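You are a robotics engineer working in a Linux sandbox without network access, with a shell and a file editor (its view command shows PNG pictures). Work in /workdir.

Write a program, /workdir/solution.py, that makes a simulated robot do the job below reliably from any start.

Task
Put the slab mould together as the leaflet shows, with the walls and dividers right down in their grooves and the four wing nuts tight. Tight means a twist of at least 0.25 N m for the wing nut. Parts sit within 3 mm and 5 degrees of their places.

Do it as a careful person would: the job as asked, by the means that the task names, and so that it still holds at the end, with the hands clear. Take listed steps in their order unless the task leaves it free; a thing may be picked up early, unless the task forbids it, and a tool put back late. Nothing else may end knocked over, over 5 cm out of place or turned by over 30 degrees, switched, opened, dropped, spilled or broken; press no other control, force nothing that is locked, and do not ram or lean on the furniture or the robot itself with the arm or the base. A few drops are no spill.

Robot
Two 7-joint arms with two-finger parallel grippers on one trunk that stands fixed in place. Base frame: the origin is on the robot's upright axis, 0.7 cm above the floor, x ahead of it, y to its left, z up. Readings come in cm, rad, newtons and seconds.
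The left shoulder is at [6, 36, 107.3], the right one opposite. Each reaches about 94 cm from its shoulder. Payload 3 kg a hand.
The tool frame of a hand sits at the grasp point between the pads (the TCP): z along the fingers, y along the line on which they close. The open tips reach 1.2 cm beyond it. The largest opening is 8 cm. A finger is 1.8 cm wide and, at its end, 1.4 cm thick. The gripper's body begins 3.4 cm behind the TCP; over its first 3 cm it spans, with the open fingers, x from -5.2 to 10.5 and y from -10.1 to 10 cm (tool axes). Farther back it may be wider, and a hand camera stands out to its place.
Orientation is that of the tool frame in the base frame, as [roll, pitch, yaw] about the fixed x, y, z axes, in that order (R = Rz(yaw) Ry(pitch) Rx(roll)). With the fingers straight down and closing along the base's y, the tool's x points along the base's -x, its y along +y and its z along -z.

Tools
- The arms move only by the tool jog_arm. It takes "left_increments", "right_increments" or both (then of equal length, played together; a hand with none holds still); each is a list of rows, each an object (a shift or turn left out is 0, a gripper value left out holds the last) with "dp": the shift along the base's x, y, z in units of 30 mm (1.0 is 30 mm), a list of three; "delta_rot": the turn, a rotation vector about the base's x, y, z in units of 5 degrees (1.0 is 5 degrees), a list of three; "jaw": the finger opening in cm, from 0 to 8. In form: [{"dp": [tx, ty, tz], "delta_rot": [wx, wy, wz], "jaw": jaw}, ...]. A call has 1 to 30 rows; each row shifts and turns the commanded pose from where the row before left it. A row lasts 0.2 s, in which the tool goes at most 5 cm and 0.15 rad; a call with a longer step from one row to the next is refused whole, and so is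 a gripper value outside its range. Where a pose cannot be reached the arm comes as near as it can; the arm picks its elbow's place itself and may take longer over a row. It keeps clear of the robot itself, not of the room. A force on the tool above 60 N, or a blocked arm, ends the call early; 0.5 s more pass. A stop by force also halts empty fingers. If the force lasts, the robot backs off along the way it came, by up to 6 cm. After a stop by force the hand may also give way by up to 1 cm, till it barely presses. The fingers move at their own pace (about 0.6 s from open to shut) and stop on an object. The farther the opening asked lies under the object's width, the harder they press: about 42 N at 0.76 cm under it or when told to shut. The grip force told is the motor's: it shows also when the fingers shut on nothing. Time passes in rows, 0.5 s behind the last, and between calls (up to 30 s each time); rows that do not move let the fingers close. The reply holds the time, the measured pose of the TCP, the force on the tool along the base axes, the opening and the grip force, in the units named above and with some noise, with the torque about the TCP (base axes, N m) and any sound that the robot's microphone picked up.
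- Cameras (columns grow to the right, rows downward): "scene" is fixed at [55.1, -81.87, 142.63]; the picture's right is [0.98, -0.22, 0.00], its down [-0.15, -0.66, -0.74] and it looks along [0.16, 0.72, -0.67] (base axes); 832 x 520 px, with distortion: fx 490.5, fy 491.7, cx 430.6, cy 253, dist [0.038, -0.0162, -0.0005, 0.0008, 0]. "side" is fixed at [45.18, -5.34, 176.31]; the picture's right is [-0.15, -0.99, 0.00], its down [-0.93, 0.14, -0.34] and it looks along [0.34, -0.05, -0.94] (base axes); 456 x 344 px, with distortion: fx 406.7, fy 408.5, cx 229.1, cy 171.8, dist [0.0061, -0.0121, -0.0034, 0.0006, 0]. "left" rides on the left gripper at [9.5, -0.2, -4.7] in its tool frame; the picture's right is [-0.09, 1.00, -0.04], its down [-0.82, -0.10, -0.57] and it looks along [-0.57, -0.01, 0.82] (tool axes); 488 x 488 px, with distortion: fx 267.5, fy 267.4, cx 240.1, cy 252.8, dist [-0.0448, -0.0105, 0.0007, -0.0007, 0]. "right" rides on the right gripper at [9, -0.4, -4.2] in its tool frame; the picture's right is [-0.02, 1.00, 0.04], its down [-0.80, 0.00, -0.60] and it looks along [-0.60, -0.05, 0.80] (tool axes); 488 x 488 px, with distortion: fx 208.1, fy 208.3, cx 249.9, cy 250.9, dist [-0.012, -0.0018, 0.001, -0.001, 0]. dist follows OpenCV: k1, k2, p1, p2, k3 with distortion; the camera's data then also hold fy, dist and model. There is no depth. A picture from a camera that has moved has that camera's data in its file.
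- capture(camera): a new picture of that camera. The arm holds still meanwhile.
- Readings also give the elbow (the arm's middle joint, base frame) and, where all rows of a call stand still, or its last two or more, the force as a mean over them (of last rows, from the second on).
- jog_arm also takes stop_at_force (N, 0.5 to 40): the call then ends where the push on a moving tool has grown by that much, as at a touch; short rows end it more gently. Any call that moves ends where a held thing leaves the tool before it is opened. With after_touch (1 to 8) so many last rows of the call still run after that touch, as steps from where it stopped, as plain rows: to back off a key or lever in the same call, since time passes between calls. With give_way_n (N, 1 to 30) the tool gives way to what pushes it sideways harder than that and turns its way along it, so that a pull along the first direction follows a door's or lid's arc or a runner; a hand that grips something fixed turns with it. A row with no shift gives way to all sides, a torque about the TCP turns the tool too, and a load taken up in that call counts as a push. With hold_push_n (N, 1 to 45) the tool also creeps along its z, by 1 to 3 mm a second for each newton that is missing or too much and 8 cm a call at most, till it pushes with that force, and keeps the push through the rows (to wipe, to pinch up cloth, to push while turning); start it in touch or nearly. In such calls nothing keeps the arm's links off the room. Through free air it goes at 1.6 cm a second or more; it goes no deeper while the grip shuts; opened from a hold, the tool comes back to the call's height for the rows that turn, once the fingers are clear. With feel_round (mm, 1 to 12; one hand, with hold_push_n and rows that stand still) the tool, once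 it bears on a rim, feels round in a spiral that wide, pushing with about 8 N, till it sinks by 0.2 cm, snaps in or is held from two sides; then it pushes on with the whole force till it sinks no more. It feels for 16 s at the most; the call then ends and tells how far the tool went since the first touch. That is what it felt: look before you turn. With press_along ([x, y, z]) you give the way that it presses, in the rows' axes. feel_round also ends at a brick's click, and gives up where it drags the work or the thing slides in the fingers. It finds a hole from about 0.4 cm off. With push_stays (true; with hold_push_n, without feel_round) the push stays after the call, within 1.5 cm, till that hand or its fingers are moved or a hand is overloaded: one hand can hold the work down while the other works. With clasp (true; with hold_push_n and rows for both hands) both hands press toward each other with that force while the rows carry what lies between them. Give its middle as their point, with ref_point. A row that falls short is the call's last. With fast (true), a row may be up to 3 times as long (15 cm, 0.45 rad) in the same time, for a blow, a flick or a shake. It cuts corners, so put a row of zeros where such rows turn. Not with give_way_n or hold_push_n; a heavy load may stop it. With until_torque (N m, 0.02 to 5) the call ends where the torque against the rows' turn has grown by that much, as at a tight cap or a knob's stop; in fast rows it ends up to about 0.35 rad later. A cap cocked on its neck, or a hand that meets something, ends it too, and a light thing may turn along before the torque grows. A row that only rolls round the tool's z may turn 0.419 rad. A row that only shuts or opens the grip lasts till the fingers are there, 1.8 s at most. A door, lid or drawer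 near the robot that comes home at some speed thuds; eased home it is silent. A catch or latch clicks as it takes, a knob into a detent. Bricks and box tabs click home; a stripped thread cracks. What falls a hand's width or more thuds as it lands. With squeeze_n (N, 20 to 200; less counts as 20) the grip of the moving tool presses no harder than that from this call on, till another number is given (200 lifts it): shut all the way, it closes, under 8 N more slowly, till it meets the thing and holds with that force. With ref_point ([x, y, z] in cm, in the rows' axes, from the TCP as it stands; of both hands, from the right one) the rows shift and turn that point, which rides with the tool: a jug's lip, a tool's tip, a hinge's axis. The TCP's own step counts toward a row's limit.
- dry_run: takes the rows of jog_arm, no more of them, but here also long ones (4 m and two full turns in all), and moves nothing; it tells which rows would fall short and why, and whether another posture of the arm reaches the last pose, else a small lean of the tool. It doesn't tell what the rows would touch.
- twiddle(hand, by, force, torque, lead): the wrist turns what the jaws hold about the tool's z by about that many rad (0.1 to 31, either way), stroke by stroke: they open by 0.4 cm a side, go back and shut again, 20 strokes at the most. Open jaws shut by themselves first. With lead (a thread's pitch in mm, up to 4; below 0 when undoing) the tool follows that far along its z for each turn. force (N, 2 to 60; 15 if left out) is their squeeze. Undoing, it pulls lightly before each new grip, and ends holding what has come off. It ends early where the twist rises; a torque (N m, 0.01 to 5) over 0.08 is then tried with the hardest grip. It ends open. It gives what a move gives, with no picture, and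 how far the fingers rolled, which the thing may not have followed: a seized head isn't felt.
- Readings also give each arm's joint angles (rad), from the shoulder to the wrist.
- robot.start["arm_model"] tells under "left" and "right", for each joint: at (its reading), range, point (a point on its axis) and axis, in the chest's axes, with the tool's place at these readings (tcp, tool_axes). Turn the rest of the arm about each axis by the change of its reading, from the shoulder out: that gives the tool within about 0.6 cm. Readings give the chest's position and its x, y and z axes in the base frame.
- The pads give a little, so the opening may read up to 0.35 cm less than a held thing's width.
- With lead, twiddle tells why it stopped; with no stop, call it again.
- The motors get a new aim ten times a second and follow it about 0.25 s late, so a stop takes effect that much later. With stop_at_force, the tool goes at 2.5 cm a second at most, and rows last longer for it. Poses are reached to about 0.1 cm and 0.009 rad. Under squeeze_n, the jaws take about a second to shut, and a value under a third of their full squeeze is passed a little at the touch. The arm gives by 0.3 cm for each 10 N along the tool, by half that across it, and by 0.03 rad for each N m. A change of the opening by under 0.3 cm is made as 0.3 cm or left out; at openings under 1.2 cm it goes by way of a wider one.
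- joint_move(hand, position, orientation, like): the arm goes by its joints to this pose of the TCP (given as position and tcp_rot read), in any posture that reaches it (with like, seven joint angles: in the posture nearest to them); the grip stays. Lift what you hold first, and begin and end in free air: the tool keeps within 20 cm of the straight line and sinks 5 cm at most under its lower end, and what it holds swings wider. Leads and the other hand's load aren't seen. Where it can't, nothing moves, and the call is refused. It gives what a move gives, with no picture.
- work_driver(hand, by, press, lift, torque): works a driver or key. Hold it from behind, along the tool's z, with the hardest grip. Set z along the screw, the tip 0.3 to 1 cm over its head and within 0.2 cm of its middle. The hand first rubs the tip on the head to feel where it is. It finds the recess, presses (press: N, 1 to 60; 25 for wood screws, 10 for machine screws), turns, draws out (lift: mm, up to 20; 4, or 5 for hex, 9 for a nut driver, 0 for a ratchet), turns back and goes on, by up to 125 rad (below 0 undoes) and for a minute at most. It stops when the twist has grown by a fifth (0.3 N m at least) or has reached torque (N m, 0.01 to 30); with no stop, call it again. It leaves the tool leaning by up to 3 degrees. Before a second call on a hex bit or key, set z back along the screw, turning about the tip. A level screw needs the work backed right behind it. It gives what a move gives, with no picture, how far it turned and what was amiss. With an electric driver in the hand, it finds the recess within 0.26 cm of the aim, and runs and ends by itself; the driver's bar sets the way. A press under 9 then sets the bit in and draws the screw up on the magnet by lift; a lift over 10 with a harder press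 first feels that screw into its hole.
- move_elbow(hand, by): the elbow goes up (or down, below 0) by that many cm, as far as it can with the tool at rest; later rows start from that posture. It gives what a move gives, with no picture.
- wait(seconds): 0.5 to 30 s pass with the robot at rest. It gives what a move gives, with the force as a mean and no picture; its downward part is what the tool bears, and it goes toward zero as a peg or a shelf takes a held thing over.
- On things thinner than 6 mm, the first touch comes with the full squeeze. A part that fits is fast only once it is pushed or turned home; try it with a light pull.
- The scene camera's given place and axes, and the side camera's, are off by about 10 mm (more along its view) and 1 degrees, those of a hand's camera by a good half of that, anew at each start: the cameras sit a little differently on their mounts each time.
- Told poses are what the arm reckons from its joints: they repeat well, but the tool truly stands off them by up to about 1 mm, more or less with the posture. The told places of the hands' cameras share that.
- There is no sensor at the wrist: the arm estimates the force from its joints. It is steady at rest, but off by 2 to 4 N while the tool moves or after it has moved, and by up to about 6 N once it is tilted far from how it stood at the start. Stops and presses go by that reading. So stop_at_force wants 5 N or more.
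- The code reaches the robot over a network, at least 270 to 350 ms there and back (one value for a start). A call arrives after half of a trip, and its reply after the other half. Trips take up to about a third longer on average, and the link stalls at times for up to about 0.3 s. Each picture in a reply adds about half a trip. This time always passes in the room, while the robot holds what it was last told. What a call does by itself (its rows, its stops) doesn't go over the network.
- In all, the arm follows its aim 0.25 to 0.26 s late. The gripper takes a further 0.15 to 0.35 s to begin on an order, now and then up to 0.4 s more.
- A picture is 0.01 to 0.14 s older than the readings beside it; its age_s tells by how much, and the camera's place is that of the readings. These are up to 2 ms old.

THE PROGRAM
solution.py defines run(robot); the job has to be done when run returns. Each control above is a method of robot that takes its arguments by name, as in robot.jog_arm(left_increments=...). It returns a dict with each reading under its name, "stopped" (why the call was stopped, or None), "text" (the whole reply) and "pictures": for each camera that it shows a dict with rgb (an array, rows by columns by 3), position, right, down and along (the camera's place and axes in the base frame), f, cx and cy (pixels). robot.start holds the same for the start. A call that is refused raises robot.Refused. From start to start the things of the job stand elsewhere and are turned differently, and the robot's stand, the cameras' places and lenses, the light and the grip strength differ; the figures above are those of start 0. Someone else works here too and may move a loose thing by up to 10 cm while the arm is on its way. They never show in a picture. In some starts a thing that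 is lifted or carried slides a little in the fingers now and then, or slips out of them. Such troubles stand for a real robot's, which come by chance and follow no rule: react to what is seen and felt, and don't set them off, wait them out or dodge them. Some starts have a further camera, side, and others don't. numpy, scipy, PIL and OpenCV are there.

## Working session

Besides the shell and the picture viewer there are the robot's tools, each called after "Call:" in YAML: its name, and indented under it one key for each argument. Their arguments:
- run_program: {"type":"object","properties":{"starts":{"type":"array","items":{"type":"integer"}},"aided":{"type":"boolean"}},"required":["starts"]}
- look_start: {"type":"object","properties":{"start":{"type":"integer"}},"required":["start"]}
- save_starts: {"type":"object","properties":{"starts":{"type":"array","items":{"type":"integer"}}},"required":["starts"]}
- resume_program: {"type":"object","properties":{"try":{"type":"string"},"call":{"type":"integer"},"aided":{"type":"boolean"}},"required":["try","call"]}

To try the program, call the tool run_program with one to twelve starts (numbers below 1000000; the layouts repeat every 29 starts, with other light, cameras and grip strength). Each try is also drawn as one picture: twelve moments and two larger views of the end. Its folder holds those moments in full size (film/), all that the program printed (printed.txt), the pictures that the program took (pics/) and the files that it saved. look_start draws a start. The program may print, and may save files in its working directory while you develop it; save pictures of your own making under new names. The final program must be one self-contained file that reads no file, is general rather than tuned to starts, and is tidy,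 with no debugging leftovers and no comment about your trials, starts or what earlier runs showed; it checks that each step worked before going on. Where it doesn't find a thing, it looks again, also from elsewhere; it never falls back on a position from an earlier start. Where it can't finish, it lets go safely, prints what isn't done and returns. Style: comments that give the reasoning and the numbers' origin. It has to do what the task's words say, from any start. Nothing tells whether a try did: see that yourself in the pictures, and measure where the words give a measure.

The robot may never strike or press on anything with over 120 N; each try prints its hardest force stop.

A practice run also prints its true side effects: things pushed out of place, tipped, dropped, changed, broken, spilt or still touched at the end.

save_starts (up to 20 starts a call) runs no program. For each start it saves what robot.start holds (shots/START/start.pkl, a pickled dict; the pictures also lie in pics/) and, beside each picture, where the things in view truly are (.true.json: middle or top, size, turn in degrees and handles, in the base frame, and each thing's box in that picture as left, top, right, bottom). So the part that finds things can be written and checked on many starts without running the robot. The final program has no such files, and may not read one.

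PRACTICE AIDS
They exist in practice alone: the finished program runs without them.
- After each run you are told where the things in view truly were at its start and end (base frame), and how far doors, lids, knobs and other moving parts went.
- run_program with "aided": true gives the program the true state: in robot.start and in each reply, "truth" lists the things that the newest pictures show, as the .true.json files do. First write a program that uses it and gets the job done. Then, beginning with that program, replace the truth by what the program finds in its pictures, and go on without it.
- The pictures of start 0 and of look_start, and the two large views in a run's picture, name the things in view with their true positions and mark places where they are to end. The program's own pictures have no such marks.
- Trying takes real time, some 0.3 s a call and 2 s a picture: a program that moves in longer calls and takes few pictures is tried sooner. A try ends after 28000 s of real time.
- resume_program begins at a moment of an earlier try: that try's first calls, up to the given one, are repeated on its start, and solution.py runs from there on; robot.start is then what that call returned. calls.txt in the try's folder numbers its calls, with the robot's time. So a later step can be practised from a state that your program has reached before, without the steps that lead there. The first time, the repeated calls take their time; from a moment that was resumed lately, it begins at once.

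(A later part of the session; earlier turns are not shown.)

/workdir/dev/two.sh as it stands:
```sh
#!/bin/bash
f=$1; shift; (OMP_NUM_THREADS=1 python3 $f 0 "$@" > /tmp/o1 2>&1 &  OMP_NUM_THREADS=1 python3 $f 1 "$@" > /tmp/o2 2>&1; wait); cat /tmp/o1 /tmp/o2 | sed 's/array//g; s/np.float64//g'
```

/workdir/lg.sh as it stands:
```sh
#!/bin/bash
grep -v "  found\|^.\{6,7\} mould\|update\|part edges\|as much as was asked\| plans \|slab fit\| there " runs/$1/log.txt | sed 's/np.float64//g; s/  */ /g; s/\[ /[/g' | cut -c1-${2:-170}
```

```bash
cd /workdir; cat src/f_job.py
```

```text
# --------------------------------------------------------------------------
# The assembly
# --------------------------------------------------------------------------

FREE_STROKES = 9     # of the 13 or so half turns, at 0.1 a turn, from a stud's tip to the bar
FAST, SLOW = 23, 8   # degrees a row, on a free thread and toward the end
WINGS_CLEAR = 4.8    # the wings, 3.6 across, have to pass between the open fingers
TIGHT = 0.45         # N m: the 0.25 asked for, with a margin for the arm's estimate of it
HALF_TURN = pose(rotation=turn(180 * Z))


class Job(Handler):
    def __init__(self, robot):
        super().__init__(robot)
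        # A degenerate fit in numpy or Qhull is worth another look, like any other trouble.
        self.setbacks = (Trouble, robot.Refused, ValueError, RuntimeError)
        self.base_in_reach = self.walls_in_doubt = False
        self.early_moves = KIT["wing nut"]   # how many more tries are worth it to clear nuts out of the way
        self.unchecked = []   # nuts on their studs that are not known to be tight

    # ---- Bringing the base within reach

    def overreach(self, base):
        """By how much the hardest of the empty places lies beyond easy reach."""
        worst = -np.inf
        for kind, arms, slot in self.duties:
            place, beyond = base @ slot, []
            for arm in arms:
                way = (place[:3, 3] - arm.shoulder)[:2]
                # Gripping a long part off its middle, or leaning along it, gains about 6.
                gain = 0 if kind == "wing nut" else 6 * abs(unit(way) @ place[:2, 0])
                beyond.append(np.linalg.norm(way) - gain - (arm.upper + arm.fore + arm.offset - 3))
            worst = max(worst, min(beyond))
        return worst

    def plan_pull(self):
        """Where to slide the base, and the parts that lie in its way."""
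        self.duties = [(kind, self.arms if kind == "wing nut" else
                        {self.nearest_arm(b.centre) for b in self.loose if b.kind == kind} or self.arms, slot)
                       for kind in KIT for slot in self.slots(kind)]
        start, shape = self.mould.pose, self.shapes["base"]
        rim = shape.points[shape.points[:, 2] < shape.low[2] + 0.01][::2] + 0.4 * Z

        def outline_gap(body, path):
            """Distance, seen from above, from the moving base to a body."""
            points = np.concatenate([apply(inverse(p), body.points) for p in path])
            return (abs(points[:, :2]) - shape.high[:2]).max(1).min()

        options = []
        for back, aside, spin in itertools.product(range(-2, 21), range(-12, 13, 2), range(-20, 21, 5)):
            goal = pose(start[:3, 3] + (-back, aside, 0), turn(spin * Z) @ start[:3, :3])
            # It may jut over the table's edge only so far that pressing a wall in can't tip it.
            jut = -self.bench.inside(apply(goal, np.array([11.25 * X, -11.25 * X, 8.25 * Y, -8.25 * Y]) * shape.scale)).min()
            if jut < 2.5:
                beyond = self.overreach(goal)
                options.append((max(0, beyond + 1) + 4 * max(0, beyond - 0.8) + 0.5 * max(0, jut + 2)
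                                + 0.4 * (self.footroom(goal) < 0.3).sum() + 0.03 * np.hypot(back, aside) + 0.02 * abs(spin), goal))
        best = (np.inf, start, [])
        for cost, goal in sorted(options, key=lambda o: o[0]):
            if cost >= best[0]:
                break
            path = [between(start, goal, share) for share in np.linspace(0.2, 1, 5)]
            for body in self.boards + [b for b in self.fixtures if b.kind == "leaflet"]:
                cost += 3 * max(0, min(0.7, outline_gap(body, [start])) - outline_gap(body, path))
            blocking = [b for b in self.loose if outline_gap(b, path) < min(0.5, outline_gap(b, [start]) - 0.1)]
            cost += sum({"wing nut": 1.0, "clamp bar": 2.5}.get(b.kind, 8.0) for b in blocking)
            # The hand will need room between the finished mould and the nuts.
            cost += sum(0.03 * max(0, 5 - outline_gap(b, [goal]).clip(0)) ** 2 for b in self.loose if b.kind == "wing nut")
            if cost < best[0]:
                best = (cost, goal, blocking)
        log('pull',start[:2,3],'->',best[1][:2,3],'spin',apart(start,best[1])[1],'cost',best[0],'beyond',self.overreach(best[1]),'inside',self.bench.inside(best[1][:3,3]),[b.kind for b in best[2]]) #D
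        return best[1:]

    def hemmed_in(self, base):
        """The nuts that are fairly easy to grip now, but hardly beside the finished mould."""
        nuts, later = [b for b in self.loose if b.kind == "wing nut"], copy.copy(self)
        solids = [apply(slot, corners) for kind in KIT for slot in self.slots(kind) for corners in self.shapes[kind].solids]
        later.mould, later.loose = Body("base", Shape(self.mould.shape.solids + solids), base), []
        log('hemmed',np.round([later.cost_to_lift(n) for n in nuts]),np.round([self.cost_to_lift(n) for n in nuts])) #D
        return [nut for nut in nuts if later.cost_to_lift(nut) > max(12, self.cost_to_lift(nut) + 3)]

    def make_ready(self):
        """Take one step toward having the base within reach and the nuts clear of it."""
        goal, blocking = self.plan_pull()
        if apart(self.mould.pose, goal)[0] < 2.5 and self.overreach(self.mould.pose) < max(0.5, self.overreach(goal) + 0.5):
            goal, blocking = self.mould.pose, []
        if not blocking and self.early_moves:
            blocking, self.early_moves = self.hemmed_in(goal), self.early_moves - 1
        if blocking:
            self.move_aside(blocking[:1], [self.mould.at(between(self.mould.pose, goal, share)) for share in (0.5, 1)])
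        elif goal is self.mould.pose:
            self.base_in_reach = True
        else:
            self.pull_base(goal)

    def pull_base(self, goal):
        """Slide the base nearer by its two front studs, one in each hand."""
        left, right = self.arms
        start = self.mould.pose
        self.locate_mould(self.look_at(right, [(self.mould.centre, yaw, 55, 27) for yaw in (0, 70)]))
        if apart(start, self.mould.pose)[0] > 1:
            return
        start = self.mould.pose
        studs = apply(start, np.array([(x, y, STUD_TOP) for x, y in STUDS]) * self.shapes["base"].scale)
        studs = sorted(sorted(studs, key=lambda s: s[0])[:2], key=lambda s: -s[1])
        yaw = heading(studs[1] - studs[0])
        holds = {left: hand_pose(studs[0] - 2.6 * Z, yaw), right: hand_pose(studs[1] - 2.6 * Z, yaw + 180)}
        for arm in (right, left):
            self.travel(arm, shifted(holds[arm], 6 * Z), 2.5)
        for arm in self.arms:
            if arm.lower(6, 0.5) > 0.3:
                raise Trouble("the fingers met something above a stud")
        for arm in self.arms:
            arm.grip(0.0)
        if all(0.25 < arm.opening < 0.9 for arm in self.arms):
            motions = [between(start, goal, k / 25) @ inverse(start) for k in range(1, 26)]
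            rows = {arm.name + "_increments": arm.rows([motion @ arm.aim for motion in motions]) for arm in self.arms}
            # It slides with under 10 N; much more means that it has run into something.
            left.readings.update(self.robot.jog_arm(**rows, stop_at_force=20))
            log('pulled',left.readings['stopped'],[a.read('ft_force') for a in self.arms]) #D
            ends = [arm.pose[:3, 3] for arm in self.arms]
            spin = turn((heading(ends[1] - ends[0]) - yaw) * Z)
            self.mould.pose = pose((np.mean(ends, 0) - spin @ np.mean(studs, 0)) * (1, 1, 0), spin) @ start
        for arm in self.arms:
            arm.aim = arm.pose
            arm.grip(2.5)
        for arm in self.arms:
            arm.lift(6)
        self.park(right)
        self.locate_mould(self.look_at(left, [(self.mould.centre, yaw, 55, 27) for yaw in (-90, -20)]))
        self.base_in_reach = apart(self.mould.pose, goal)[0] < 1.5

    # ---- Walls, dividers and bars

    def vantage(self, arm, goal, highest):
        """The pose from which the other hand best sees what the holding hand's camera,
        which looks along the load, can't: how the load has slid and tipped in the grip."""
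        watcher, depth = arm.other, self.travel_in(arm.load.kind)
        part = arm.load.at(shifted(goal, (depth - 0.5) * Z))
        tools = [shifted(goal, rise * Z) @ inverse(arm.load.pose) for rise in (depth, 0, highest + 1)]
        best, least = None, np.inf
        for yaw, dip in itertools.product(range(0, 360, 15), (22, 36, 50)):
            for distance in (21, 24, 27, 30, 34, 39):
                tool = watcher.watching(part.centre - 1.5 * Z, yaw, dip, distance)
                if (watcher.reaches(tool, 1.5, 30) and all(watcher.room(tool, t) > 4 for t in tools)
                        and self.clearance(watcher, tool, 8) >= 2):
                    points, _, _, gradients = watcher.imagine(tool, tools[0]).edges(part, self.things())
                    levers = leverage(part.pose, points, gradients)[:, [0, 2, 4]]
                    # What counts is the doubt at the part's ends, where a degree is about 0.2 cm.
                    doubt = np.diag(np.linalg.inv(levers.T @ levers + np.eye(3))) @ (1, 1, 0.2 ** 2)
                    if doubt < least:
                        best, least = tool, doubt
                    break
        if best is None:
            raise Trouble("the other hand finds no place to watch from")
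        log('vantage',pp(best),least**.5) #D
        return best

    def measure(self, arm, part):
        """Where a part in or under the hand is, from both hands' cameras. The mould is
        fitted in the same pictures, so that the arms' and cameras' own errors cancel."""
        views = near, far = arm.look(), arm.other.look()
        self.locate_mould([far], [part])
        seen_from_afar = self.mould.pose
        hunt(self.mould, [near], self.loose + [part], (0.1, 0.1, 0.07, 0, 0, 0.2))
        far.told = self.mould.pose @ inverse(seen_from_afar) @ far.told
        refine({self.mould: (0.1, 0.1, 0.05, 0, 0, 0.3)}, views, self.loose + [part], trim=CAMERA_ERROR)
        # Between flat pads a part can only slide and swivel; a large slip has to prove itself.
        fits = []
        for slip, handicap in ((0.1, 0.0), (0.6, 0.06)):
            fit = part.at(part.pose)
            hunt(fit, views, self.things(), (slip, 0.04, slip, 0, 10 * slip, 0))
            refine({fit: (0.2, 0.05, 0.2, 0.02, 1, 0.1)}, views, self.things(), reaches=(3, 2, 2))
            fits.append((edge_share(fit, views, self.things()) - handicap, fit))
        share, fit = max(fits, key=lambda f: f[0])
        _d=inverse(part.pose)@fit.pose; log('   in hand',_d[:3,3],rotvec_of(_d[:3,:3]),'shares',[round(float(f[0]),2) for f in fits],'arms',self.mould.centre-seen_from_afar[:3,3],'views',[v.index for v in views]); NOTES.setdefault('fits',[]).append(([(v.index,v.trim,v.told) for v in views],part.kind,fit.pose,self.mould.pose,[(b.kind,b.pose) for b in self.placed],part.pose)) #D
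        if share < 0.3:
            raise Trouble(f"can't make out the {part.kind}")
        return fit

    def measure_load(self, arm, slot):
        """The load's pose in its slot's frame."""
        self.check_load(arm)
        part = self.measure(arm, arm.load.at(arm.pose @ arm.load.pose))
        slip = inverse(arm.pose @ arm.load.pose) @ part.pose
        arm.load.pose = nudged(arm.load.pose, np.r_[slip[:3, 3] * (1, 0, 1), rotvec_of(slip[:3, :3]) * Y])
        arm.aim = arm.pose
        return inverse(self.mould.pose @ slot) @ part.pose

    def insert(self, arm, slot):
        """Line the load up over its slot, work it in and press it home."""
        kind, depth = arm.load.kind, self.travel_in(arm.load.kind)
        ends = np.outer((-0.5, 0.5), arm.load.shape.size * X)

        def tool_at(height):
            """The tool's pose that holds the load square and this far above its seat."""
            seat = self.mould.pose @ slot
            return seat @ pose(height * Z) @ inverse(seat @ offset) @ arm.pose

        # Till the mould has been seen again the load stays above its studs.
        over_studs = self.shapes["base"].high[2] + 1.2 - arm.load.at(slot).corners[:, 2].min()
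        vantage = self.vantage(arm, self.mould.pose @ slot, over_studs)
        if self.way(arm.other, arm.other.pose, vantage, 8, True):
            self.travel(arm.other, vantage, 8)
        self.carry(arm, shifted(self.mould.pose @ slot, over_studs * Z))
        self.travel(arm.other, vantage, 8)
        for width in (0.15, 0.22, 0.3):
            for _ in range(4):
                offset = self.measure_load(arm, slot)
                log('  hover error',offset[:3,3]-(depth+.6)*Z,rotvec_of(offset[:3,:3])) #D
                if abs(apply(offset, ends) - ends - (depth + 0.6) * Z).max() < 0.3:
                    break
                arm.slide(tool_at(depth + 0.6), 0.5, stop_at_force=10)
            # An end that catches on the rim swivels the part under less force than
            # the arm can feel, so the cameras check that both ends have entered.
            for sweep in (width, 1.4 * width, 1.4 * width):
                entry = tool_at(depth - 0.2)
                arm.slide(shifted(entry, max(0, arm.aim[2, 3] - entry[2, 3] - 0.4) * Z), 0.3, stop_at_force=20)
                arm.wiggle(entry, self.mould.pose @ slot, sweep, min(0.5, depth - 0.2), stop_at_force=25)
                _f=arm.read('ft_force') #D
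                offset = self.measure_load(arm, slot)
                sunk = depth - apply(offset, ends)[:, 2]
                log('  entered',sunk,'off',offset[:2,3],rotvec_of(offset[:3,:3]),_f) #D
                if sunk.min() > 0.3:
                    break
            home = tool_at(0)
            if sunk.min() > 0.3 and self.press_home(arm, home, self.mould.pose @ slot):
                break
            arm.lift(home[2, 3] + depth + 0.8 - arm.aim[2, 3])
        else:
            raise Trouble(f"the {kind} does not go in")
        part = self.measure(arm, self.release(arm).at(self.mould.pose @ slot))
        _d=inverse(self.mould.pose@slot)@part.pose; log('  SEATED',kind,_d[:3,3],rotvec_of(_d[:3,:3])) #D
        self.loose.append(part)
        if not self.accept(part, slot, sure=0.25):   # these pictures are good to about 0.15
            raise Trouble(f"the {kind} is not in its place")

    def accept(self, part, slot, sure):
        """Count a loose part as in, if it is. Where it seems off by more than `sure`, touch
        decides: a part can be right down only in its grooves or on its studs."""
        seat = self.mould.pose @ slot
        # Its grooves and slots are hidden there, so only its outline is compared.
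        error = abs(abs(apply(inverse(seat), part.corners)) - abs(part.shape.corners)).max()
        if error > 0.8 or (error > sure and not self.pressed_down(part, seat)):
            return False
        self.loose.remove(part)
        self.add_to_mould(part.kind, slot)
        return True

    def handiest(self, point, along):
        """The arm and pose that best bring the fingertips to a point, closing across a line."""
< truncated lines 254-333 >
...n([twin.cost if twin else 30 for (other, j), twin in table.items()
                                                              if other is not part and j != k], default=0))
                    for (part, k), plan in table.items() if plan]

        def cost_alone(part, limit=np.inf):
            cost = self.cost_to_lift(part) if lies_flat(part) else (self.plan(part, self.arms, goals) or NO_PLAN).cost
            return cost if cost < limit else np.inf

        # Where neither part has a plan they take turns, since either may be in the other's way.
        plan = min(plans(), key=lambda p: p.cost, default=None)
        part = plan.part if plan else parts[0]
        self.loose.sort(key=lambda b: b is part)
        self.inspect(plan.arm if plan else self.nearest_arm(part.centre), part)
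        if part not in self.loose or any(self.accept(part, slot, sure=0) for slot in slots):
            return
        slabs = [b for b in self.loose if b is not part and b.kind != "wing nut"]
        if lies_flat(part) or (kind != "clamp bar" and part.gap(slabs + [self.mould], 4) < 3):
            now = cost_alone(part)
            if now > 12 and self.shove(part, lambda: cost_alone(part, now - 2)):
                return
        if self.shove_free(part):
            return
        if lies_flat(part):
            first, plan = self.plan_hand_over(part, goals + self.way_stations(part))
            self.hand_over(first, plan)
        else:
            plan = min((p for p in plans() if p.part is part), key=lambda p: p.cost, default=None)
            plan = plan or self.plan(part, self.arms, self.way_stations(part))
            if plan is None:
                self.move_aside([part])
                return
            self.pick(plan)
        for slot, (_, goal) in zip(slots, goals):
            if goal is plan.goal:
                self.insert(plan.arm, slot)
                return
        self.set_down(plan.arm, plan.goal)

    def way_stations(self, part):
        """Goals for a part that no one grip brings to its place. The mould's floor, or for a bar
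        the walls' tops, is level and in both hands' reach. A divider would not stand there."""
        height, yaws = (WALL_TOP, (90, 270)) if part.kind == "clamp bar" else (0, (0, 180, 20, 200, -20, 160))
        goals = [self.mould.pose @ pose((x, 0, height * part.shape.scale + part.shape.size[2] / 2), turn(yaw * Z))
                 for x in (0, -1.5, 1.5) for yaw in yaws if "divider" not in part.kind]
        return [(20 + 0.1 * rank, goal) for rank, goal in enumerate(goals)
                if part.at(shifted(goal, 0.6 * Z)).gap(self.things(but=[part])) > 0.5]

    def loose_parts(self, kind):
        if kind in self.missing():
            self.search_table()
        parts = [b for b in self.loose if b.kind == kind]
        if not parts:
            raise Trouble(f"no {kind} is to be seen")
        return parts

    # ---- Wing nuts

    def wound_up(self, arm, at):
        """The hand over a point, rolled so that a half turn ends as far past mid-roll."""
        return hand_pose(at, heading(at - arm.shoulder) + arm.roll_range.mean() + 90)

    def circle(self, arm, at, opening=None):
        """Locate the mould from three sides while hovering at a point, and end wound up.
        Seen in the very posture of the job, the arm's own errors cancel."""
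        self.travel(arm, self.wound_up(arm, at) @ HALF_TURN, opening)
        views = [arm.look()]
        for _ in range(2):
            arm.spin(-90)
            views.append(arm.look())
        self.locate_mould(views)
        return views

    def start_nut(self, arm, slot):
        """Set the held nut on its stud and turn it till the thread holds it."""
        def over_stud(rise):
            """The tool's pose with the nut's foot this far above the stud's tip."""
            centre = (self.mould.pose @ slot)[:3, 3] + (self.travel_in("wing nut") + rise) * Z
            tool = self.wound_up(arm, centre)
            return shifted(tool, centre - apply(tool, arm.load.centre))

        views = self.circle(arm, over_stud(2.5)[:3, 3])
        self.check_load(arm)
        # The bar, which fills these pictures, has play; the stud itself has the last word.
        tip = apply(self.mould.pose, (*slot[:2, 3], self.shapes["base"].high[2]))
        stud = Body("stud", STUD_TIP, pose(tip))
        hunt(stud, views, [], (0.1, 0.1, 0.03, 0, 0, 0))
        refine({stud: (0.2, 0.2, 0.05, 0, 0, 0)}, views, [], trim=ARM_ERROR, reaches=(3, 2, 2))
        log('  stud',stud.centre-tip,edge_share(stud, views, [])) #D
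        if edge_share(stud, views, []) > 0.45:
            self.mould.pose = shifted(self.mould.pose, (stud.centre - tip).clip(-0.25, 0.25) * (1, 1, 0))
        for feel in (0, 0, 3, 5):
            arm.settle(over_stud(0.5))
            arm.lower(1.2, 0.15, 5.0)
            log('  on stud',arm.pose[2,3]-over_stud(0)[2,3],arm.read('ft_force')) #D
            if feel:
                arm.send([{}] * 2, hold_push_n=8, feel_round=feel)
                arm.aim = arm.pose
                log('  felt',arm.pose[:3,3]-over_stud(0)[:3,3],arm.readings['text'][-400:]) #D
            arm.spin(180, hold_push_n=6)
            arm.aim = pressed = arm.pose
            log('  turned',arm.pose[2,3]-over_stud(0)[2,3],arm.read('ft_force'),arm.read('wrist_torque'),arm.opening) #D
            # A nut whose thread has taken holds against a light pull.
            arm.slide(shifted(pressed, 0.6 * Z), 0.1, stop_at_force=12)
            log('  pulled',arm.pose[2,3]-pressed[2,3],arm.read('ft_force'),arm.opening) #D
            self.check_load(arm)
            if arm.pose[2, 3] - pressed[2, 3] < 0.4:
                return
            arm.lift(0.5)
            arm.spin(-180)
        raise Trouble("the nut does not take the thread")

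    def nut_hold(self, arm, nut):
        """The pose that holds a nut on its stud by the hub, as near wound up as the wings
        allow, and the turn that is left from there. The fingertips stay 0.45 above the
        bar, so that the same height serves from the first turn to the last."""
        on_stud = self.mould.pose @ nut.pose
        tool = self.wound_up(arm, on_stud[:3, 3] + (nut.shape.low[2] + 1.2 + 0.45) * Z)
        further = wrapped(2 * (heading(on_stud[:3, 0]) - heading(tool[:3, 0])), about=-60) / 2
        return pose(tool[:3, 3], turn(further * Z) @ tool[:3, :3]), 180 + further

    def let_go_of_nut(self, arm, nut):
        nut.pose = pose(nut.centre, turn(heading((inverse(self.mould.pose) @ arm.pose)[:3, 0]) * Z))
        arm.grip(WINGS_CLEAR)

    def screw(self, arm, nut, speeds, ease=0):
        """From open fingers round the nut, turn it by half turns, one for each of the speeds,
        till it is tight; then undo it by `ease`. Returns the turn and whether it got tight."""
        turned, tight = 0.0, False
        for speed in speeds:
            hold, angle = self.nut_hold(arm, nut)
            arm.spin(arm.posture(arm.aim)[2] - arm.posture(hold)[2])
            arm.settle(hold, 0.15)
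            arm.grip(0.0)
            _w=arm.opening #D
            if not 0.9 < arm.opening < 1.8:
                if 0.4 < arm.opening < 0.9:   # a bare stud: the nut has fallen off
                    self.take_from_mould(nut)
                    self.unchecked.remove(nut)
                arm.grip(WINGS_CLEAR)
                raise Trouble("the fingers missed the nut's hub")
            tight = bool(arm.spin(angle, speed, until_torque=TIGHT))
            turned += arm.posture(hold)[2] - arm.posture(arm.pose)[2]
            log('  stroke',round(turned),'of',round(angle),arm.pose[:3,3]-hold[:3,3],_w,arm.opening,arm.read('ft_force'),arm.read('wrist_torque')) #D
            if tight and ease:
                arm.spin(-min(ease, arm.roll_range[1] - 10 - arm.posture(arm.aim)[2]), SLOW)
            self.let_go_of_nut(arm, nut)
            if tight:
                break
        arm.lift(4)
        return turned, tight

    def advance_nut(self):
        """Take one nut a step further: stand it up, pass it across, or screw it on."""
        def by_hub(grasp):
            return grasp[2, 2] < -0.999 and abs(grasp[0, 0]) > 0.95 and abs(grasp[0, 3]) < 0.1

        def on_studs(slots):
            return [(0, self.mould.pose @ slot @ pose(1.2 * Z, turn(yaw * Z))) for slot in slots for yaw in (0, 90, 180, 270)]

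        def plan_for(nut):
            if nut.pose[2, 2] < 0.9:
                return None
            # Where no arm reaches both the nut and a stud, it changes hands on a clamp bar.
            bars = [self.mould.pose @ b.pose @ pose((x, 0, (b.shape.size[2] + nut.shape.size[2]) / 2), turn(yaw * Z))
                    for b in self.placed if b.kind == "clamp bar" and nut.centre[2] < self.mould.centre[2] + WALL_TOP
                    for x in (-4, 0, 4) for yaw in (0, 180)]
            bars = [(20 + sum(strain(arm, hand_pose(goal[:3, 3] + 4 * X)) for arm in self.arms)
                     + 0.3 * max(0, 10 - self.bench.inside(goal[:3, 3])), goal) for goal in bars]
            return self.plan(nut, self.arms, on_studs(self.slots("wing nut")) + bars, by_hub)

        nuts = self.loose_parts("wing nut")
        plan = min(filter(None, map(plan_for, nuts)), key=lambda p: p.cost, default=None)
        if plan is None:
            self.move_aside(nuts, useful=plan_for)
            return
        self.inspect(plan.arm, plan.part)
        plan = plan_for(plan.part) if plan.part in self.loose else None
        if plan is None:
            return
        arm = plan.arm
        slot = min(self.slots("wing nut"), key=lambda s: apart(self.mould.pose @ s, plan.goal)[0])
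        self.pick(plan)
        if apart(self.mould.pose @ slot, plan.goal)[0] > 3:
            self.set_down(arm, plan.goal)
            return
        self.park(arm.other)
        self.start_nut(arm, slot)
        arm.load, nut = None, self.add_to_mould("wing nut", slot)
        self.let_go_of_nut(arm, nut)
        self.unchecked.append(nut)
        # A bar juts over the walls, so a nut that is run right down levers the bar's other end
        # up. The first nut stays a little high; the second is run down and eased off again.
        if any(abs(free[0, 3] - slot[0, 3]) < 1 for free in self.slots("wing nut")):
            self.screw(arm, nut, [FAST] * FREE_STROKES)
        else:
            self.screw(arm, nut, [FAST] * FREE_STROKES + [SLOW] * 8, ease=110)

    def tighten(self):
        """Tighten the nut whose turn it is. If it still turned far, parts may have
        settled under it, so all the nuts are tried once more."""
        nut = self.unchecked[0]
        arm = min(self.arms, key=lambda a: strain(a, self.nut_hold(a, nut)[0]) + 0.01 * apart(a.pose, self.mould.pose)[0])
        self.park(arm.other)
        self.circle(arm, self.nut_hold(arm, nut)[0][:3, 3] + 4 * Z, WINGS_CLEAR)
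        hold = self.nut_hold(arm, nut)[0]
        arm.spin(arm.posture(arm.aim)[2] - arm.posture(hold)[2])
        arm.settle(shifted(hold, 4 * Z))
        if arm.lower(4) > 0.3:
            raise Trouble("the fingers met something above a nut")
        turned, tight = self.screw(arm, nut, [SLOW / 2] + [SLOW] * 11)
        log('NUT',nut.centre[:2].round(),arm.name,round(turned),tight) #D
        if not tight:
            raise Trouble("a nut turns without getting tight")
        self.unchecked.remove(nut)
        if turned > 45:   # the pads alone slip by up to 25 degrees before they meet the wings
            self.unchecked += [b for b in self.placed if b.kind == "wing nut" and b not in self.unchecked]

    # ---- The whole job

    def recover(self):
        """After trouble: put down what is still held and rise clear."""
        for arm in self.arms:
            arm.aim = arm.pose
            if arm.load and arm.opening < max(0.12, arm.load_width - 0.5):
                arm.load = None
            if arm.load:
                self.park(arm.other)
                self.set_down(arm, arm.load_origin)

    def persist(self, step, done, tries):
        """Repeat a step till it is done, recovering from trouble on the way."""
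        for attempt in range(tries):
            if done():
                return
            if attempt % 6 == 0:   # a grasp that failed may have been unlucky only
                self.tried.clear()
            try:
                checkpoint(self,(next((k for k in KIT if self.slots(k)),'tighten'),) if self.base_in_reach else step.__name__) #D
                self.recover()
                step()
            except self.setbacks as trouble:
                print("Trying again:", trouble)
                self.walls_in_doubt = True
                log('TROUBLE',trouble if isinstance(trouble,Trouble) else _tb.format_exc()); self.troubles=getattr(self,'troubles',0)+1 #D
                if self.troubles>MAX_TROUBLES: raise KeyError('too many troubles') #D
        if not done():
            raise Trouble("gave up after repeated tries")

    def next_step(self):
        """Work on the first of the leaflet's steps that is not done."""
        kind = next((kind for kind in KIT if self.slots(kind)), None)
        if kind is None:
            self.tighten()
        elif kind == "wing nut":
            self.advance_nut()
        # A bar would clamp a leaning wall as it is.
        elif not self.placed or not (self.walls_in_doubt or kind == "clamp bar") or self.check_long_walls():
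            self.walls_in_doubt = False
            self.slab_step(kind)

    def assemble(self):
        self.persist(self.survey, lambda: self.surveyed, 3)
        self.persist(self.make_ready, lambda: self.base_in_reach, 14)
        total = sum(KIT.values())
        for count in range(1, total + 1):
            self.persist(self.next_step, lambda count=count: len(self.placed) >= count, 16)
        self.persist(self.next_step, lambda: len(self.placed) == total and not self.unchecked, 40)

    def stand_back(self):
        """Leave nothing in the hands, take them clear, and tell what is not done."""
        with contextlib.suppress(*self.setbacks):
            self.recover()
        for arm in self.arms:
            with contextlib.suppress(*self.setbacks):
                if arm.load:   # it has no way back to its place: lay it on what is below
                    arm.lower(arm.aim[2, 3] - self.bench.height)
                    self.release(arm)
                self.park(arm)
        for kind, count in KIT.items():
            left_out = count - sum(b.kind == kind for b in self.placed)
            if left_out:
                print(f"Not done: {kind}, {left_out} of {count} not in place")
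        if self.unchecked:
            print(f"Not done: wing nut, {len(self.unchecked)} not known to be tight")


def run(robot):
    job = Job(robot)
    try:
        job.assemble()
        print("The mould is together and its four nuts are tight.")
    except Trouble as trouble:
        print("Stopping:", trouble)
    job.stand_back()
```

```bash
cd /workdir; ./lg.sh 032_start214 220 | awk '$1>1850' | head -120
```

```text
1852.3 CHECKPOINT 764 ('wing nut',) cpu 210
1874.9 nut fit 0.77 (array([0.02, -0.04, -0.09]), array([0., 0., 1.]))
1874.9 pick right wing nut [63.9 9.8 84.4] y-179 tilt0 off [0. 0. 0.41] open 1.65 cost 10.00
1886.7 left -0.00 grip 1.26 span 1.41 dz -0.01 [-0.8 2.6 -0.4]
1899.4 stud [0.06 0.11 -0.02] 0.63
1906.4 on stud -0.16 [-0.5 1.3 0.2]
1909.4 turned -0.21 [-1.1 -1. 3.6] [-0.3 -0.14 0.18] 1.29
1911.5 pulled 0.00 [1.1 -0.9 -4.5] 1.29
1921.3 stroke 180 of 180 [-0.06 0.08 -0.08] 1.29 1.29 [1.1 -0.1 -1.9] [-0.08 -0.25 -0.01]
1930.1 stroke 360 of 180 [-0.03 0.03 -0.07] 1.29 1.29 [-0.6 0.1 0.8] [-0.19 -0.28 0.09]
1938.6 stroke 541 of 180 [0. 0.06 -0.07] 1.29 1.29 [-0.1 2. -0.2] [-0.27 -0.26 0.06]
1948.3 stroke 720 of 179 [-0.01 0.04 -0.09] 1.30 1.30 [0.3 2.3 -3.9] [-0.33 -0.1 0.03]
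1957.5 stroke 900 of 180 [-0.01 0.05 -0.06] 1.30 1.30 [0.5 -0.2 -0.6] [-0.15 0. -0.04]
1966.9 stroke 1080 of 179 [-0.03 0.06 -0.07] 1.30 1.30 [-0.5 1.5 -1.4] [-0.36 -0.22 0.22]
1975.2 stroke 1260 of 179 [-0.02 -0.02 -0.08] 1.30 1.30 [1.3 0.6 -1.4] [-0.48 -0.28 0.06]
1984.0 stroke 1440 of 179 [-0.02 0.04 -0.08] 1.30 1.30 [0.2 1.3 0.6] [-0.31 -0.12 0.05]
1993.4 stroke 1620 of 179 [-0.02 0.01 -0.11] 1.30 1.30 [-1. 0.2 -4.5] [0.01 -0.26 0.04]
2005.5 stroke 1800 of 179 [-0.04 0.06 -0.04] 1.30 1.30 [-1.3 0.8 -1.5] [-0.21 -0.2 0.07]
2018.1 stroke 1980 of 179 [0. 0.01 -0.1 ] 1.27 1.27 [-1.1 1.4 -2.4] [-0.28 -0.41 0.13]
2030.5 stroke 2160 of 179 [-0.02 0.04 -0.05] 1.27 1.27 [-0.2 -0.4 -0.2] [-0.16 -0.08 -0.04]
2042.8 stroke 2339 of 180 [-0.03 0.01 -0.01] 1.24 1.27 [-0.8 1.3 0.1] [-0.17 -0.26 0.08]
2050.3 STOP right stopped in row 3 (right hand): the torque grew by the amount asked; the commanded pose is now the measured one [0.7 0.7 0.1] 
2050.3 stroke 2353 of 180 [-0.04 0.04 -0.02] 1.27 1.26 [0.7 0.7 0.1] [-0.29 -0.08 -0.09]
2056.6 CHECKPOINT 849 ('tighten',) cpu 213
2092.1 stroke 202 of 202 [-0.03 -0. -0.06] 1.26 1.26 [0.6 0.3 1.6] [-0.22 -0.14 0. ]
2104.4 stroke 381 of 180 [-0.05 -0.08 -0.11] 1.26 1.24 [-0.8 0.7 -2.3] [-0.4 -0.14 0.12]
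2117.9 stroke 562 of 180 [-0.03 -0. -0.09] 1.26 1.27 [-0.9 1.1 -3.8] [-0.22 -0.23 -0.03]
2131.3 STOP right stopped in row 15 (right hand): the torque grew by the amount asked; the commanded pose is now the measured one [0.9 2. -0.2] 
2131.3 stroke 671 of 179 [0.02 -0.03 -0.04] 1.26 1.27 [0.9 2. -0.2] [-0.19 0.06 0.15]
2134.7 NUT [-11. 10.] right 671 True
2134.7 CHECKPOINT 877 ('tighten',) cpu 214
2173.1 stroke 179 of 179 [0.02 -0.03 -0.11] 1.30 1.30 [0.6 1.4 -3.1] [-0.33 -0.01 0.2 ]
2185.7 stroke 359 of 180 [0.03 0.01 -0.18] 1.30 1.30 [1.7 1.8 -1.4] [-0.32 0.23 0.17]
2200.5 stroke 539 of 180 [-0.04 0.02 -0.11] 1.27 1.27 [-1.4 2.1 -0.2] [-0.32 -0.07 0.18]
2212.5 STOP left stopped in row 20 (left hand): the torque grew by the amount asked; the commanded pose is now the measured one [1.9 1.6 -0.2] 
2212.5 stroke 687 of 180 [0.07 -0.02 -0.12] 1.27 1.27 [1.9 1.6 -0.2] [-0.1 0.26 0.25]
2215.8 NUT [11. -10.] left 687 True
2215.8 CHECKPOINT 906 ('tighten',) cpu 216
2239.6 stroke 63 of 64 [0.01 0.04 0. ] 1.24 1.27 [-0.4 -0.5 0.2] [-0.18 0.16 0.49]
2252.0 stroke 244 of 181 [0.05 -0.15 0.42] 1.27 1.29 [-2.9 -1.1 10. ] [-0.39 -0.24 0.72]
2254.3 STOP left None [-1.2 0.9 1.8] ['heard: thud, thud, thud, thud']
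2260.1 TROUBLE the fingers missed the nut's hub
2260.1 CHECKPOINT 926 ('tighten',) cpu 218
2272.2 TROUBLE the mould is not where it was
2272.2 CHECKPOINT 933 ('tighten',) cpu 221
2286.3 TROUBLE the mould is not where it was
2286.3 CHECKPOINT 939 ('tighten',) cpu 224
2300.6 TROUBLE the mould is not where it was
2300.6 CHECKPOINT 945 ('tighten',) cpu 227
2314.7 TROUBLE the mould is not where it was
2314.7 CHECKPOINT 951 ('tighten',) cpu 230
2329.0 TROUBLE the mould is not where it was
2329.0 Traceback (most recent call last):
 File "solution.py", line 2570, in persist
 step()
 ~~~~^^
 File "solution.py", line 2583, in next_step
 self.tighten()
 ~~~~~~~~~~~~^^
 File "solution.py", line 2534, in tighten
 self.circle(arm, self.nut_hold(arm, nut)[0][:3, 3] + 4 * Z, WINGS_CLEAR)
 ~~~~~~~~~~~^^^^^^^^^^^^^^^^^^^^^^^^^^^^^^^^^^^^^^^^^^^^^^^^^^^^^^^^^^^^^
 File "solution.py", line 2400, in circle
 self.locate_mould(views)
 ~~~~~~~~~~~~~~~~~^^^^^^^
 File "solution.py", line 1517, in locate_mould
 raise Trouble("the mould is not where it was")
<run_path>.Trouble: the mould is not where it was
During handling of the above exception, another exception occurred:
Traceback (most recent call last):
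 File "solution.py", line 2700, in run
 try: J.assemble(); log('DONE')
 ~~~~~~~~~~^^
 File "solution.py", line 2597, in assemble
 self.persist(self.next_step, lambda: len(self.placed) == total and not self.unchecked, 40)
 ~~~~~~~~~~~~^^^^^^^^^^^^^^^^^^^^^^^^^^^^^^^^^^^^^^^^^^^^^^^^^^^^^^^^^^^^^^^^^^^^^^^^^^^^^^
 File "solution.py", line 2575, in persist
 if self.troubles>MAX_TROUBLES: raise KeyError('too many troubles') #D
 ^^^^^^^^^^^^^^^^^^^^^^^^^^^^^^^^^^^
KeyError: 'too many troubles'
2329.0 elbow left 0.99 0.30 1
```

View /workdir/runs/032_start214/film.png

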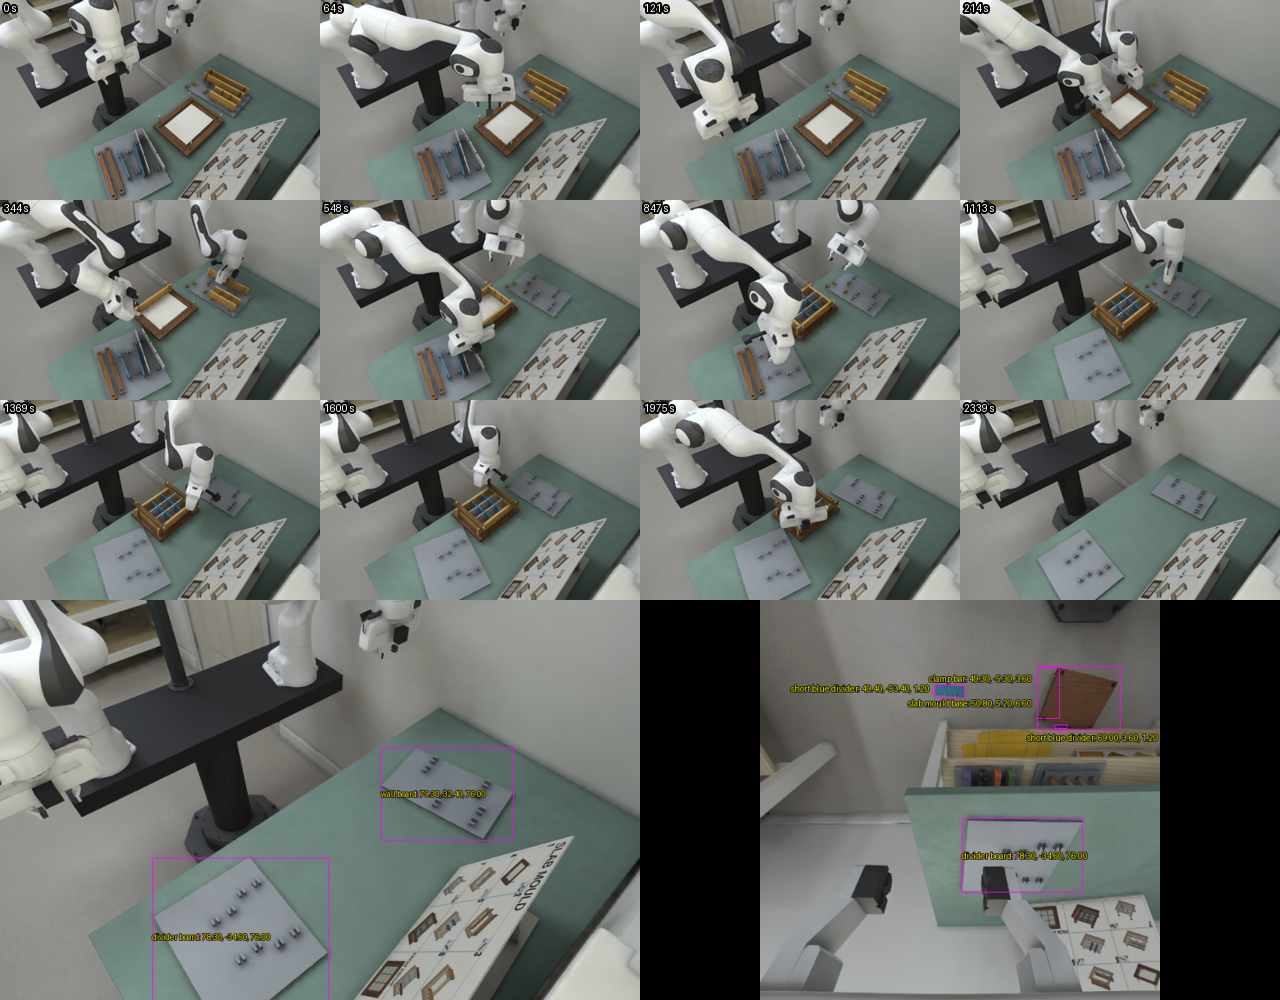

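```bash
cd /workdir; for r in runs/032_*; do echo $r; awk '/CHECKPOINT.*wing nut/{f=1} f' $r/log.txt | grep -E "^ *[0-9.]+ +mould|NUT" | sed 's/np.float64//g; s/  */ /g' | cut -c1-70 | awk '{printf "%s | ", $0} END{print ""}' | sed 's/mould//g' | cut -c1-1500 | tail -c 700; done
```

```text
runs/032_start203
.64] 0.70 tilt [0.08 0.04] -0. | 2062.4 NUT [ 11. -10.] left 328 True | 2070.1  [0.06 0.07 0.05] [0.67, 0.62] 0.69 tilt [0.02 0.01] 0.01 | 2092.8 NUT [11. 10.] left 90 True | 2107.0  [ 0.07 -0.15 -0.07] [0.72, 0.66] 0.72 tilt [ 0.05 -0.03]  | 2128.2 NUT [-11. -10.] right 78 True | 2144.1  [-0.09 0.07 0.08] [0.57, 0.53] 0.65 tilt [0.19 0.14] 0.02 | 2159.9 NUT [-11. 10.] left 3 True | 2178.9  [ 0.07 -0.01 -0.02] [0.66, 0.61] 0.68 tilt [0.18 0.03] 0. | 2194.4 NUT [ 11. -10.] right 1 True | 2202.1  [-0. 0. 0.01] [0.61, 0.56] 0.64 tilt [0.07 0.22] 0.01 | 2218.6 NUT [11. 10.] right 20 True | 2227.1  [-0.03 -0.04 -0.07] [0.7, 0.66] 0.72 tilt [ 0.02 -0.05] - | 2243.1 NUT [-11. -10.] right 4 True | 
runs/032_start205
.02 -0.16 0.13] [0.74, 0.69] 0.76 | 2005.4  [0.06 0.06 0.06] [0.73, 0.68] 0.74 | 2051.6 NUT [-11. 10.] right 412 True | 2067.2  [-0. -0.25 -0.25] [0.76, 0.71] 0.76 | 2112.6 NUT [ 11. -10.] left 428 True | 2121.7  [0.02 0.07 0.04] [0.69, 0.64] 0.71 | 2157.8 NUT [11. 10.] left 228 True | 2173.0  [-0.66 0.56 0.13] [0.27, 0.6] 0.71 | 2193.7 NUT [-11. -10.] right 74 True | 2202.7  [0.02 0.09 0.05] [0.67, 0.62] 0.73 | 2218.7 NUT [-11. 10.] right 2 True | 2233.8  [-0.16 -0.3 -0.22] [0.69, 0.63] 0.72 | 2250.1 NUT [ 11. -10.] left 2 True | 2259.1  [0. 0.08 0.07] [0.63, 0.58] 0.65 | 2274.4 NUT [11. 10.] left 1 True | 2290.9  [-0.26 0.2 0.08] [0.68, 0.63] 0.74 | 2307.3 NUT [-11. -10.] right 17 True | 
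runs/032_start207
0.64 tilt [ 0.1 -0.08] 0.11 | 2731.2 NUT [ 11. -10.] left 39 True | 2741.3  [ 0.03 0.13 -0.04] [0.63, 0.58] 0.64 tilt [0.28 0.22] 0.0 | 2770.8 NUT [11. 10.] left 152 True | 2788.1  [-0.07 -0.14 -0.22] [0.65, 0.6] 0.66 tilt [0.06 0.09] -0. | 2820.8 NUT [-11. 10.] right 192 True | 2837.2  [0.02 0.08 0.2 ] [0.65, 0.59] 0.67 tilt [-0.03 -0.07] 0.0 | 2852.4 NUT [-11. -10.] left 3 True | 2862.5  [ 0.02 -0.01 0.05] [0.6, 0.55] 0.63 tilt [ 0.13 -0.09] 0. | 2878.2 NUT [ 11. -10.] left 4 True | 2888.1  [ 0.04 0.09 -0.04] [0.6, 0.56] 0.62 tilt [0.33 0.08] 0.06 | 2907.2 NUT [11. 10.] left 32 True | 2924.7  [-0.12 -0.11 -0.21] [0.6, 0.55] 0.63 tilt [0.07 0.05] -0. | 2941.4 NUT [-11. 10.] right 9 True | 
runs/032_start210
 [0.71, 0.65] 0.73 | 1894.7  [-0.08 0.04 0.1 ] [0.72, 0.67] 0.71 | 1929.9 NUT [-12. 11.] right 249 True | 1945.6  [ 0.15 -0.16 0.06] [0.63, 0.58] 0.68 | 1980.0 NUT [ 12. -11.] left 247 True | 2000.2  [ 0.01 0.06 -0.03] [0.63, 0.58] 0.66 | 2028.8 NUT [12. 11.] right 173 True | 2037.9  [-0.03 -0.18 -0.11] [0.67, 0.62] 0.71 | 2059.5 NUT [-12. -11.] right 104 True | 2068.8  [-0.1 0.08 0.09] [0.67, 0.62] 0.68 | 2084.7 NUT [-12. 11.] right 2 True | 2103.0  [ 0.15 -0.02 0.03] [0.66, 0.61] 0.69 | 2119.3 NUT [ 12. -11.] left 1 True | 2136.3  [ 0.02 0.04 -0.05] [0.64, 0.59] 0.65 | 2152.2 NUT [12. 11.] right 2 True | 2161.0  [-0.07 -0.11 -0.04] [0.7, 0.65] 0.71 | 2176.7 NUT [-12. -11.] right 2 True | 
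runs/032_start212
71 -0.21] [0.2, 0.59] 0.66 | 2307.9  [-0.05 0.13 0.07] [0.67, 0.62] 0.69 | 2348.8 NUT [-11. 10.] right 333 True | 2364.8  [0.12 0.02 0.07] [0.71, 0.66] 0.73 | 2401.6 NUT [ 11. -10.] left 281 True | 2410.0  [-0.01 0.08 0.07] [0.7, 0.65] 0.71 | 2430.3 NUT [11. 10.] left 41 True | 2446.4  [-0.13 -0.21 -0.2 ] [0.64, 0.59] 0.67 | 2468.3 NUT [-11. -10.] right 86 True | 2485.5  [0.04 0.16 0.23] [0.59, 0.54] 0.63 | 2501.8 NUT [-11. 10.] left 8 True | 2512.5  [ 0.04 -0.03 -0.11] [0.73, 0.68] 0.74 | 2529.4 NUT [ 11. -10.] left 7 True | 2537.8  [0.06 0.04 0.08] [0.68, 0.63] 0.70 | 2553.5 NUT [11. 10.] left 3 True | 2569.0  [-0.15 -0.18 -0.19] [0.65, 0.59] 0.68 | 2586.6 NUT [-11. -10.] right 12 True | 
runs/032_start214
1143.4  [-0.1 -0.13 0.04] [0.67, 0.62] 0.72 | 1279.8  [-0.14 -0.83 -0.01] [0.41, 0.62] 0.69 | 1482.1  [0. 0. 0.05] [0.66, 0.61] 0.66 | 1899.4  [ 0.03 -0.02 -0.24] [0.55, 0.5] 0.57 | 2069.7  [-0.09 0. 0.03] [0.62, 0.57] 0.67 | 2134.7 NUT [-11. 10.] right 671 True | 2150.7  [-0.11 -0.02 0.14] [0.71, 0.66] 0.70 | 2215.8 NUT [ 11. -10.] left 687 True | 2223.8  [-0.02 -0.09 0.05] [0.66, 0.61] 0.68 | 2272.2  [ 0.31 0.15 -0.08] [0.03, -0.01, -0.06] 0.03 | 2286.3  [ 0.37 0.18 -0.08] [0.03, -0.02, -0.02] 0.03 | 2300.6  [ 0.35 0.07 -0.07] [0.03, -0.01, 0.0] 0.03 | 2314.7  [ 0.45 0.14 -0.08] [0.03, -0.01, 0.0] 0.03 | 2329.0  [ 0.48 0.1 -0.05] [0.03, -0.01, -0.01] 0.03 | 
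runs/032_start217
.21 -0.07] [0.73, 0.68] 0.76 | 2122.7  [-0.12 0.07 0.02] [0.68, 0.63] 0.73 | 2149.4 NUT [-11. 10.] right 183 True | 2165.4  [ 0.16 -0.04 0.03] [0.64, 0.59] 0.68 | 2192.4 NUT [ 11. -10.] left 170 True | 2200.3  [0.01 0.09 0.03] [0.63, 0.58] 0.70 | 2228.1 NUT [11. 10.] left 72 True | 2243.7  [-0.1 -0.19 -0.09] [0.67, 0.62] 0.72 | 2267.0 NUT [-11. -10.] right 97 True | 2274.9  [-0.12 0.1 0.01] [0.66, 0.61] 0.73 | 2290.4 NUT [-11. 10.] right 4 True | 2306.9  [ 0.13 -0. 0.01] [0.64, 0.59] 0.70 | 2321.6 NUT [ 11. -10.] left 8 True | 2332.6  [0.05 0.08 0.06] [0.65, 0.6] 0.71 | 2348.0 NUT [11. 10.] left 11 True | 2363.6  [-0.07 -0.17 -0.08] [0.66, 0.61] 0.72 | 2379.9 NUT [-11. -10.] right 8 True | 
runs/032_start219
09 -0.05] [0.71, 0.66] 0.73 | 2083.7  [-0.01 0.17 0.04] [0.69, 0.64] 0.70 | 2129.7 NUT [-11. 10.] right 444 True | 2145.8  [ 0.05 -0. 0. ] [0.62, 0.57] 0.67 | 2190.3 NUT [ 11. -10.] left 469 True | 2198.7  [-0.11 0.12 0.03] [0.57, 0.52] 0.59 | 2218.5 NUT [11. 10.] left 88 True | 2233.2  [ 0.06 -0.13 -0.1 ] [0.7, 0.65] 0.70 | 2254.5 NUT [-11. -10.] right 94 True | 2262.6  [-0.02 0.03 0.05] [0.67, 0.62] 0.69 | 2277.4 NUT [-11. 10.] right 6 True | 2293.2  [ 0.01 -0.01 0.01] [0.63, 0.58] 0.67 | 2310.1 NUT [ 11. -10.] left 1 True | 2318.5  [0.04 0.09 0.04] [0.58, 0.53] 0.59 | 2333.3 NUT [11. 10.] left 3 True | 2347.7  [-0.03 -0.15 -0.09] [0.71, 0.66] 0.71 | 2362.9 NUT [-11. -10.] right 2 True | 
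runs/032_start224
.66] 0.72 tilt [ 0.07 -0.17] -0. | 2837.6 NUT [ 11. -10.] left 301 True | 2845.6  [ 0.04 -0.03 -0.01] [0.67, 0.62] 0.71 tilt [ 0.01 -0.07]  | 2865.0 NUT [11. 10.] left 57 True | 2880.8  [0.06 0.03 0.11] [0.57, 0.52] 0.61 tilt [0.1 0.21] 0.04 | 2902.2 NUT [-11. -10.] right 84 True | 2910.2  [-0.1 0.01 -0. ] [0.56, 0.51] 0.59 tilt [0.18 0.01] 0.04 | 2926.8 NUT [-11. 10.] right 7 True | 2942.1  [ 0.04 -0.01 -0.11] [0.65, 0.6] 0.68 tilt [ 0.12 -0.15] - | 2958.4 NUT [ 11. -10.] left 4 True | 2971.5  [-0. -0. -0.01] [0.68, 0.63] 0.69 tilt [-0.1 -0.04] -0.09 | 2987.3 NUT [11. 10.] left 3 True | 3001.8  [0.07 0.04 0.12] [0.57, 0.52] 0.61 tilt [0.1 0.11] 0.04 | 3017.9 NUT [-11. -10.] right 2 True | 
runs/032_start226
-0.29] [0.71, 0.66] 0.72 | 1811.2  [-0.05 0.07 0.11] [0.72, 0.67] 0.74 | 1832.6 NUT [-11. 10.] right 67 True | 1848.6  [ 0.19 -0.1 0.1 ] [0.66, 0.6] 0.70 | 1865.8 NUT [ 11. -10.] left 48 True | 1875.5  [-0.08 0.1 0.07] [0.6, 0.55] 0.66 | 1901.3 NUT [11. 10.] left 119 True | 1916.5  [-0.03 -0.11 -0.24] [0.69, 0.64] 0.72 | 1938.4 NUT [-11. -10.] right 106 True | 1946.9  [-0.08 0.08 0.07] [0.68, 0.63] 0.71 | 1963.0 NUT [-11. 10.] right 20 True | 1978.2  [ 0.19 -0.07 0.09] [0.67, 0.62] 0.69 | 1993.7 NUT [ 11. -10.] left 3 True | 2003.2  [-0.06 0.07 0.07] [0.6, 0.55] 0.65 | 2020.0 NUT [11. 10.] left 14 True | 2034.8  [-0.09 -0.13 -0.24] [0.73, 0.68] 0.74 | 2052.5 NUT [-11. -10.] right 28 True | 
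runs/032_start228
1 tilt [-0.89 0.02] -0 | 1865.7 NUT [ 11. -10.] left 195 True | 1876.5  [ 0.01 0.04 -0.08] [0.71, 0.67] 0.74 tilt [-0.91 0.02] -0 | 1899.3 NUT [11. 10.] left 106 True | 1916.9  [ 0.02 -0.01 0.07] [0.58, 0.53] 0.61 tilt [-0.89 0.16] -0 | 1940.0 NUT [-11. 10.] right 114 True | 1956.3  [ 0.21 -0.1 0.01] [0.71, 0.65] 0.71 tilt [-0.84 0.05] -0. | 1973.1 NUT [-11. -10.] left 10 True | 1986.0  [-0.03 0.03 -0.03] [0.71, 0.66] 0.71 tilt [-1.02 -0.06] - | 2002.1 NUT [ 11. -10.] left 17 True | 2016.5  [2.76 2.46 0.01] [0.12, 0.1, 0.56] 0.68 tilt [-0.96 0.01] | 2037.9 NUT [11. 10.] right 35 True | 2054.4  [-0. 0.01 0.04] [0.61, 0.56] 0.62 tilt [-0.97 0.13] -0.21 | 2073.5 NUT [-11. 10.] right 44 True | 
runs/032_start230
0.68 tilt [ 0.08 -0.03] -0. | 2368.7 NUT [-11. 10.] left 145 True | 2377.1  [ 0.13 -0.06 -0.03] [0.67, 0.62] 0.68 tilt [-0.11 -0.15]  | 2399.5 NUT [11. 10.] left 113 True | 2416.3  [-0.06 0.07 0.04] [0.63, 0.58] 0.65 tilt [0.08 0.14] -0.0 | 2438.5 NUT [ 11. -10.] right 109 True | 2446.6  [-0.06 -0.05 0.03] [0.67, 0.62] 0.65 tilt [0.16 0.09] 0.0 | 2463.9 NUT [-11. -10.] right 2 True | 2472.3  [ 0.03 0.02 -0.01] [0.66, 0.61] 0.68 tilt [ 0.07 -0.25] 0 | 2489.0 NUT [-11. 10.] right 3 True | 2505.7  [ 0.16 -0.11 -0.06] [0.65, 0.61] 0.66 tilt [-0.11 -0.14]  | 2521.8 NUT [11. 10.] left 1 True | 2538.3  [-0.05 0.06 0.05] [0.65, 0.61] 0.66 tilt [0. 0.1] -0.02 | 2554.4 NUT [ 11. -10.] right 2 True | 
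```

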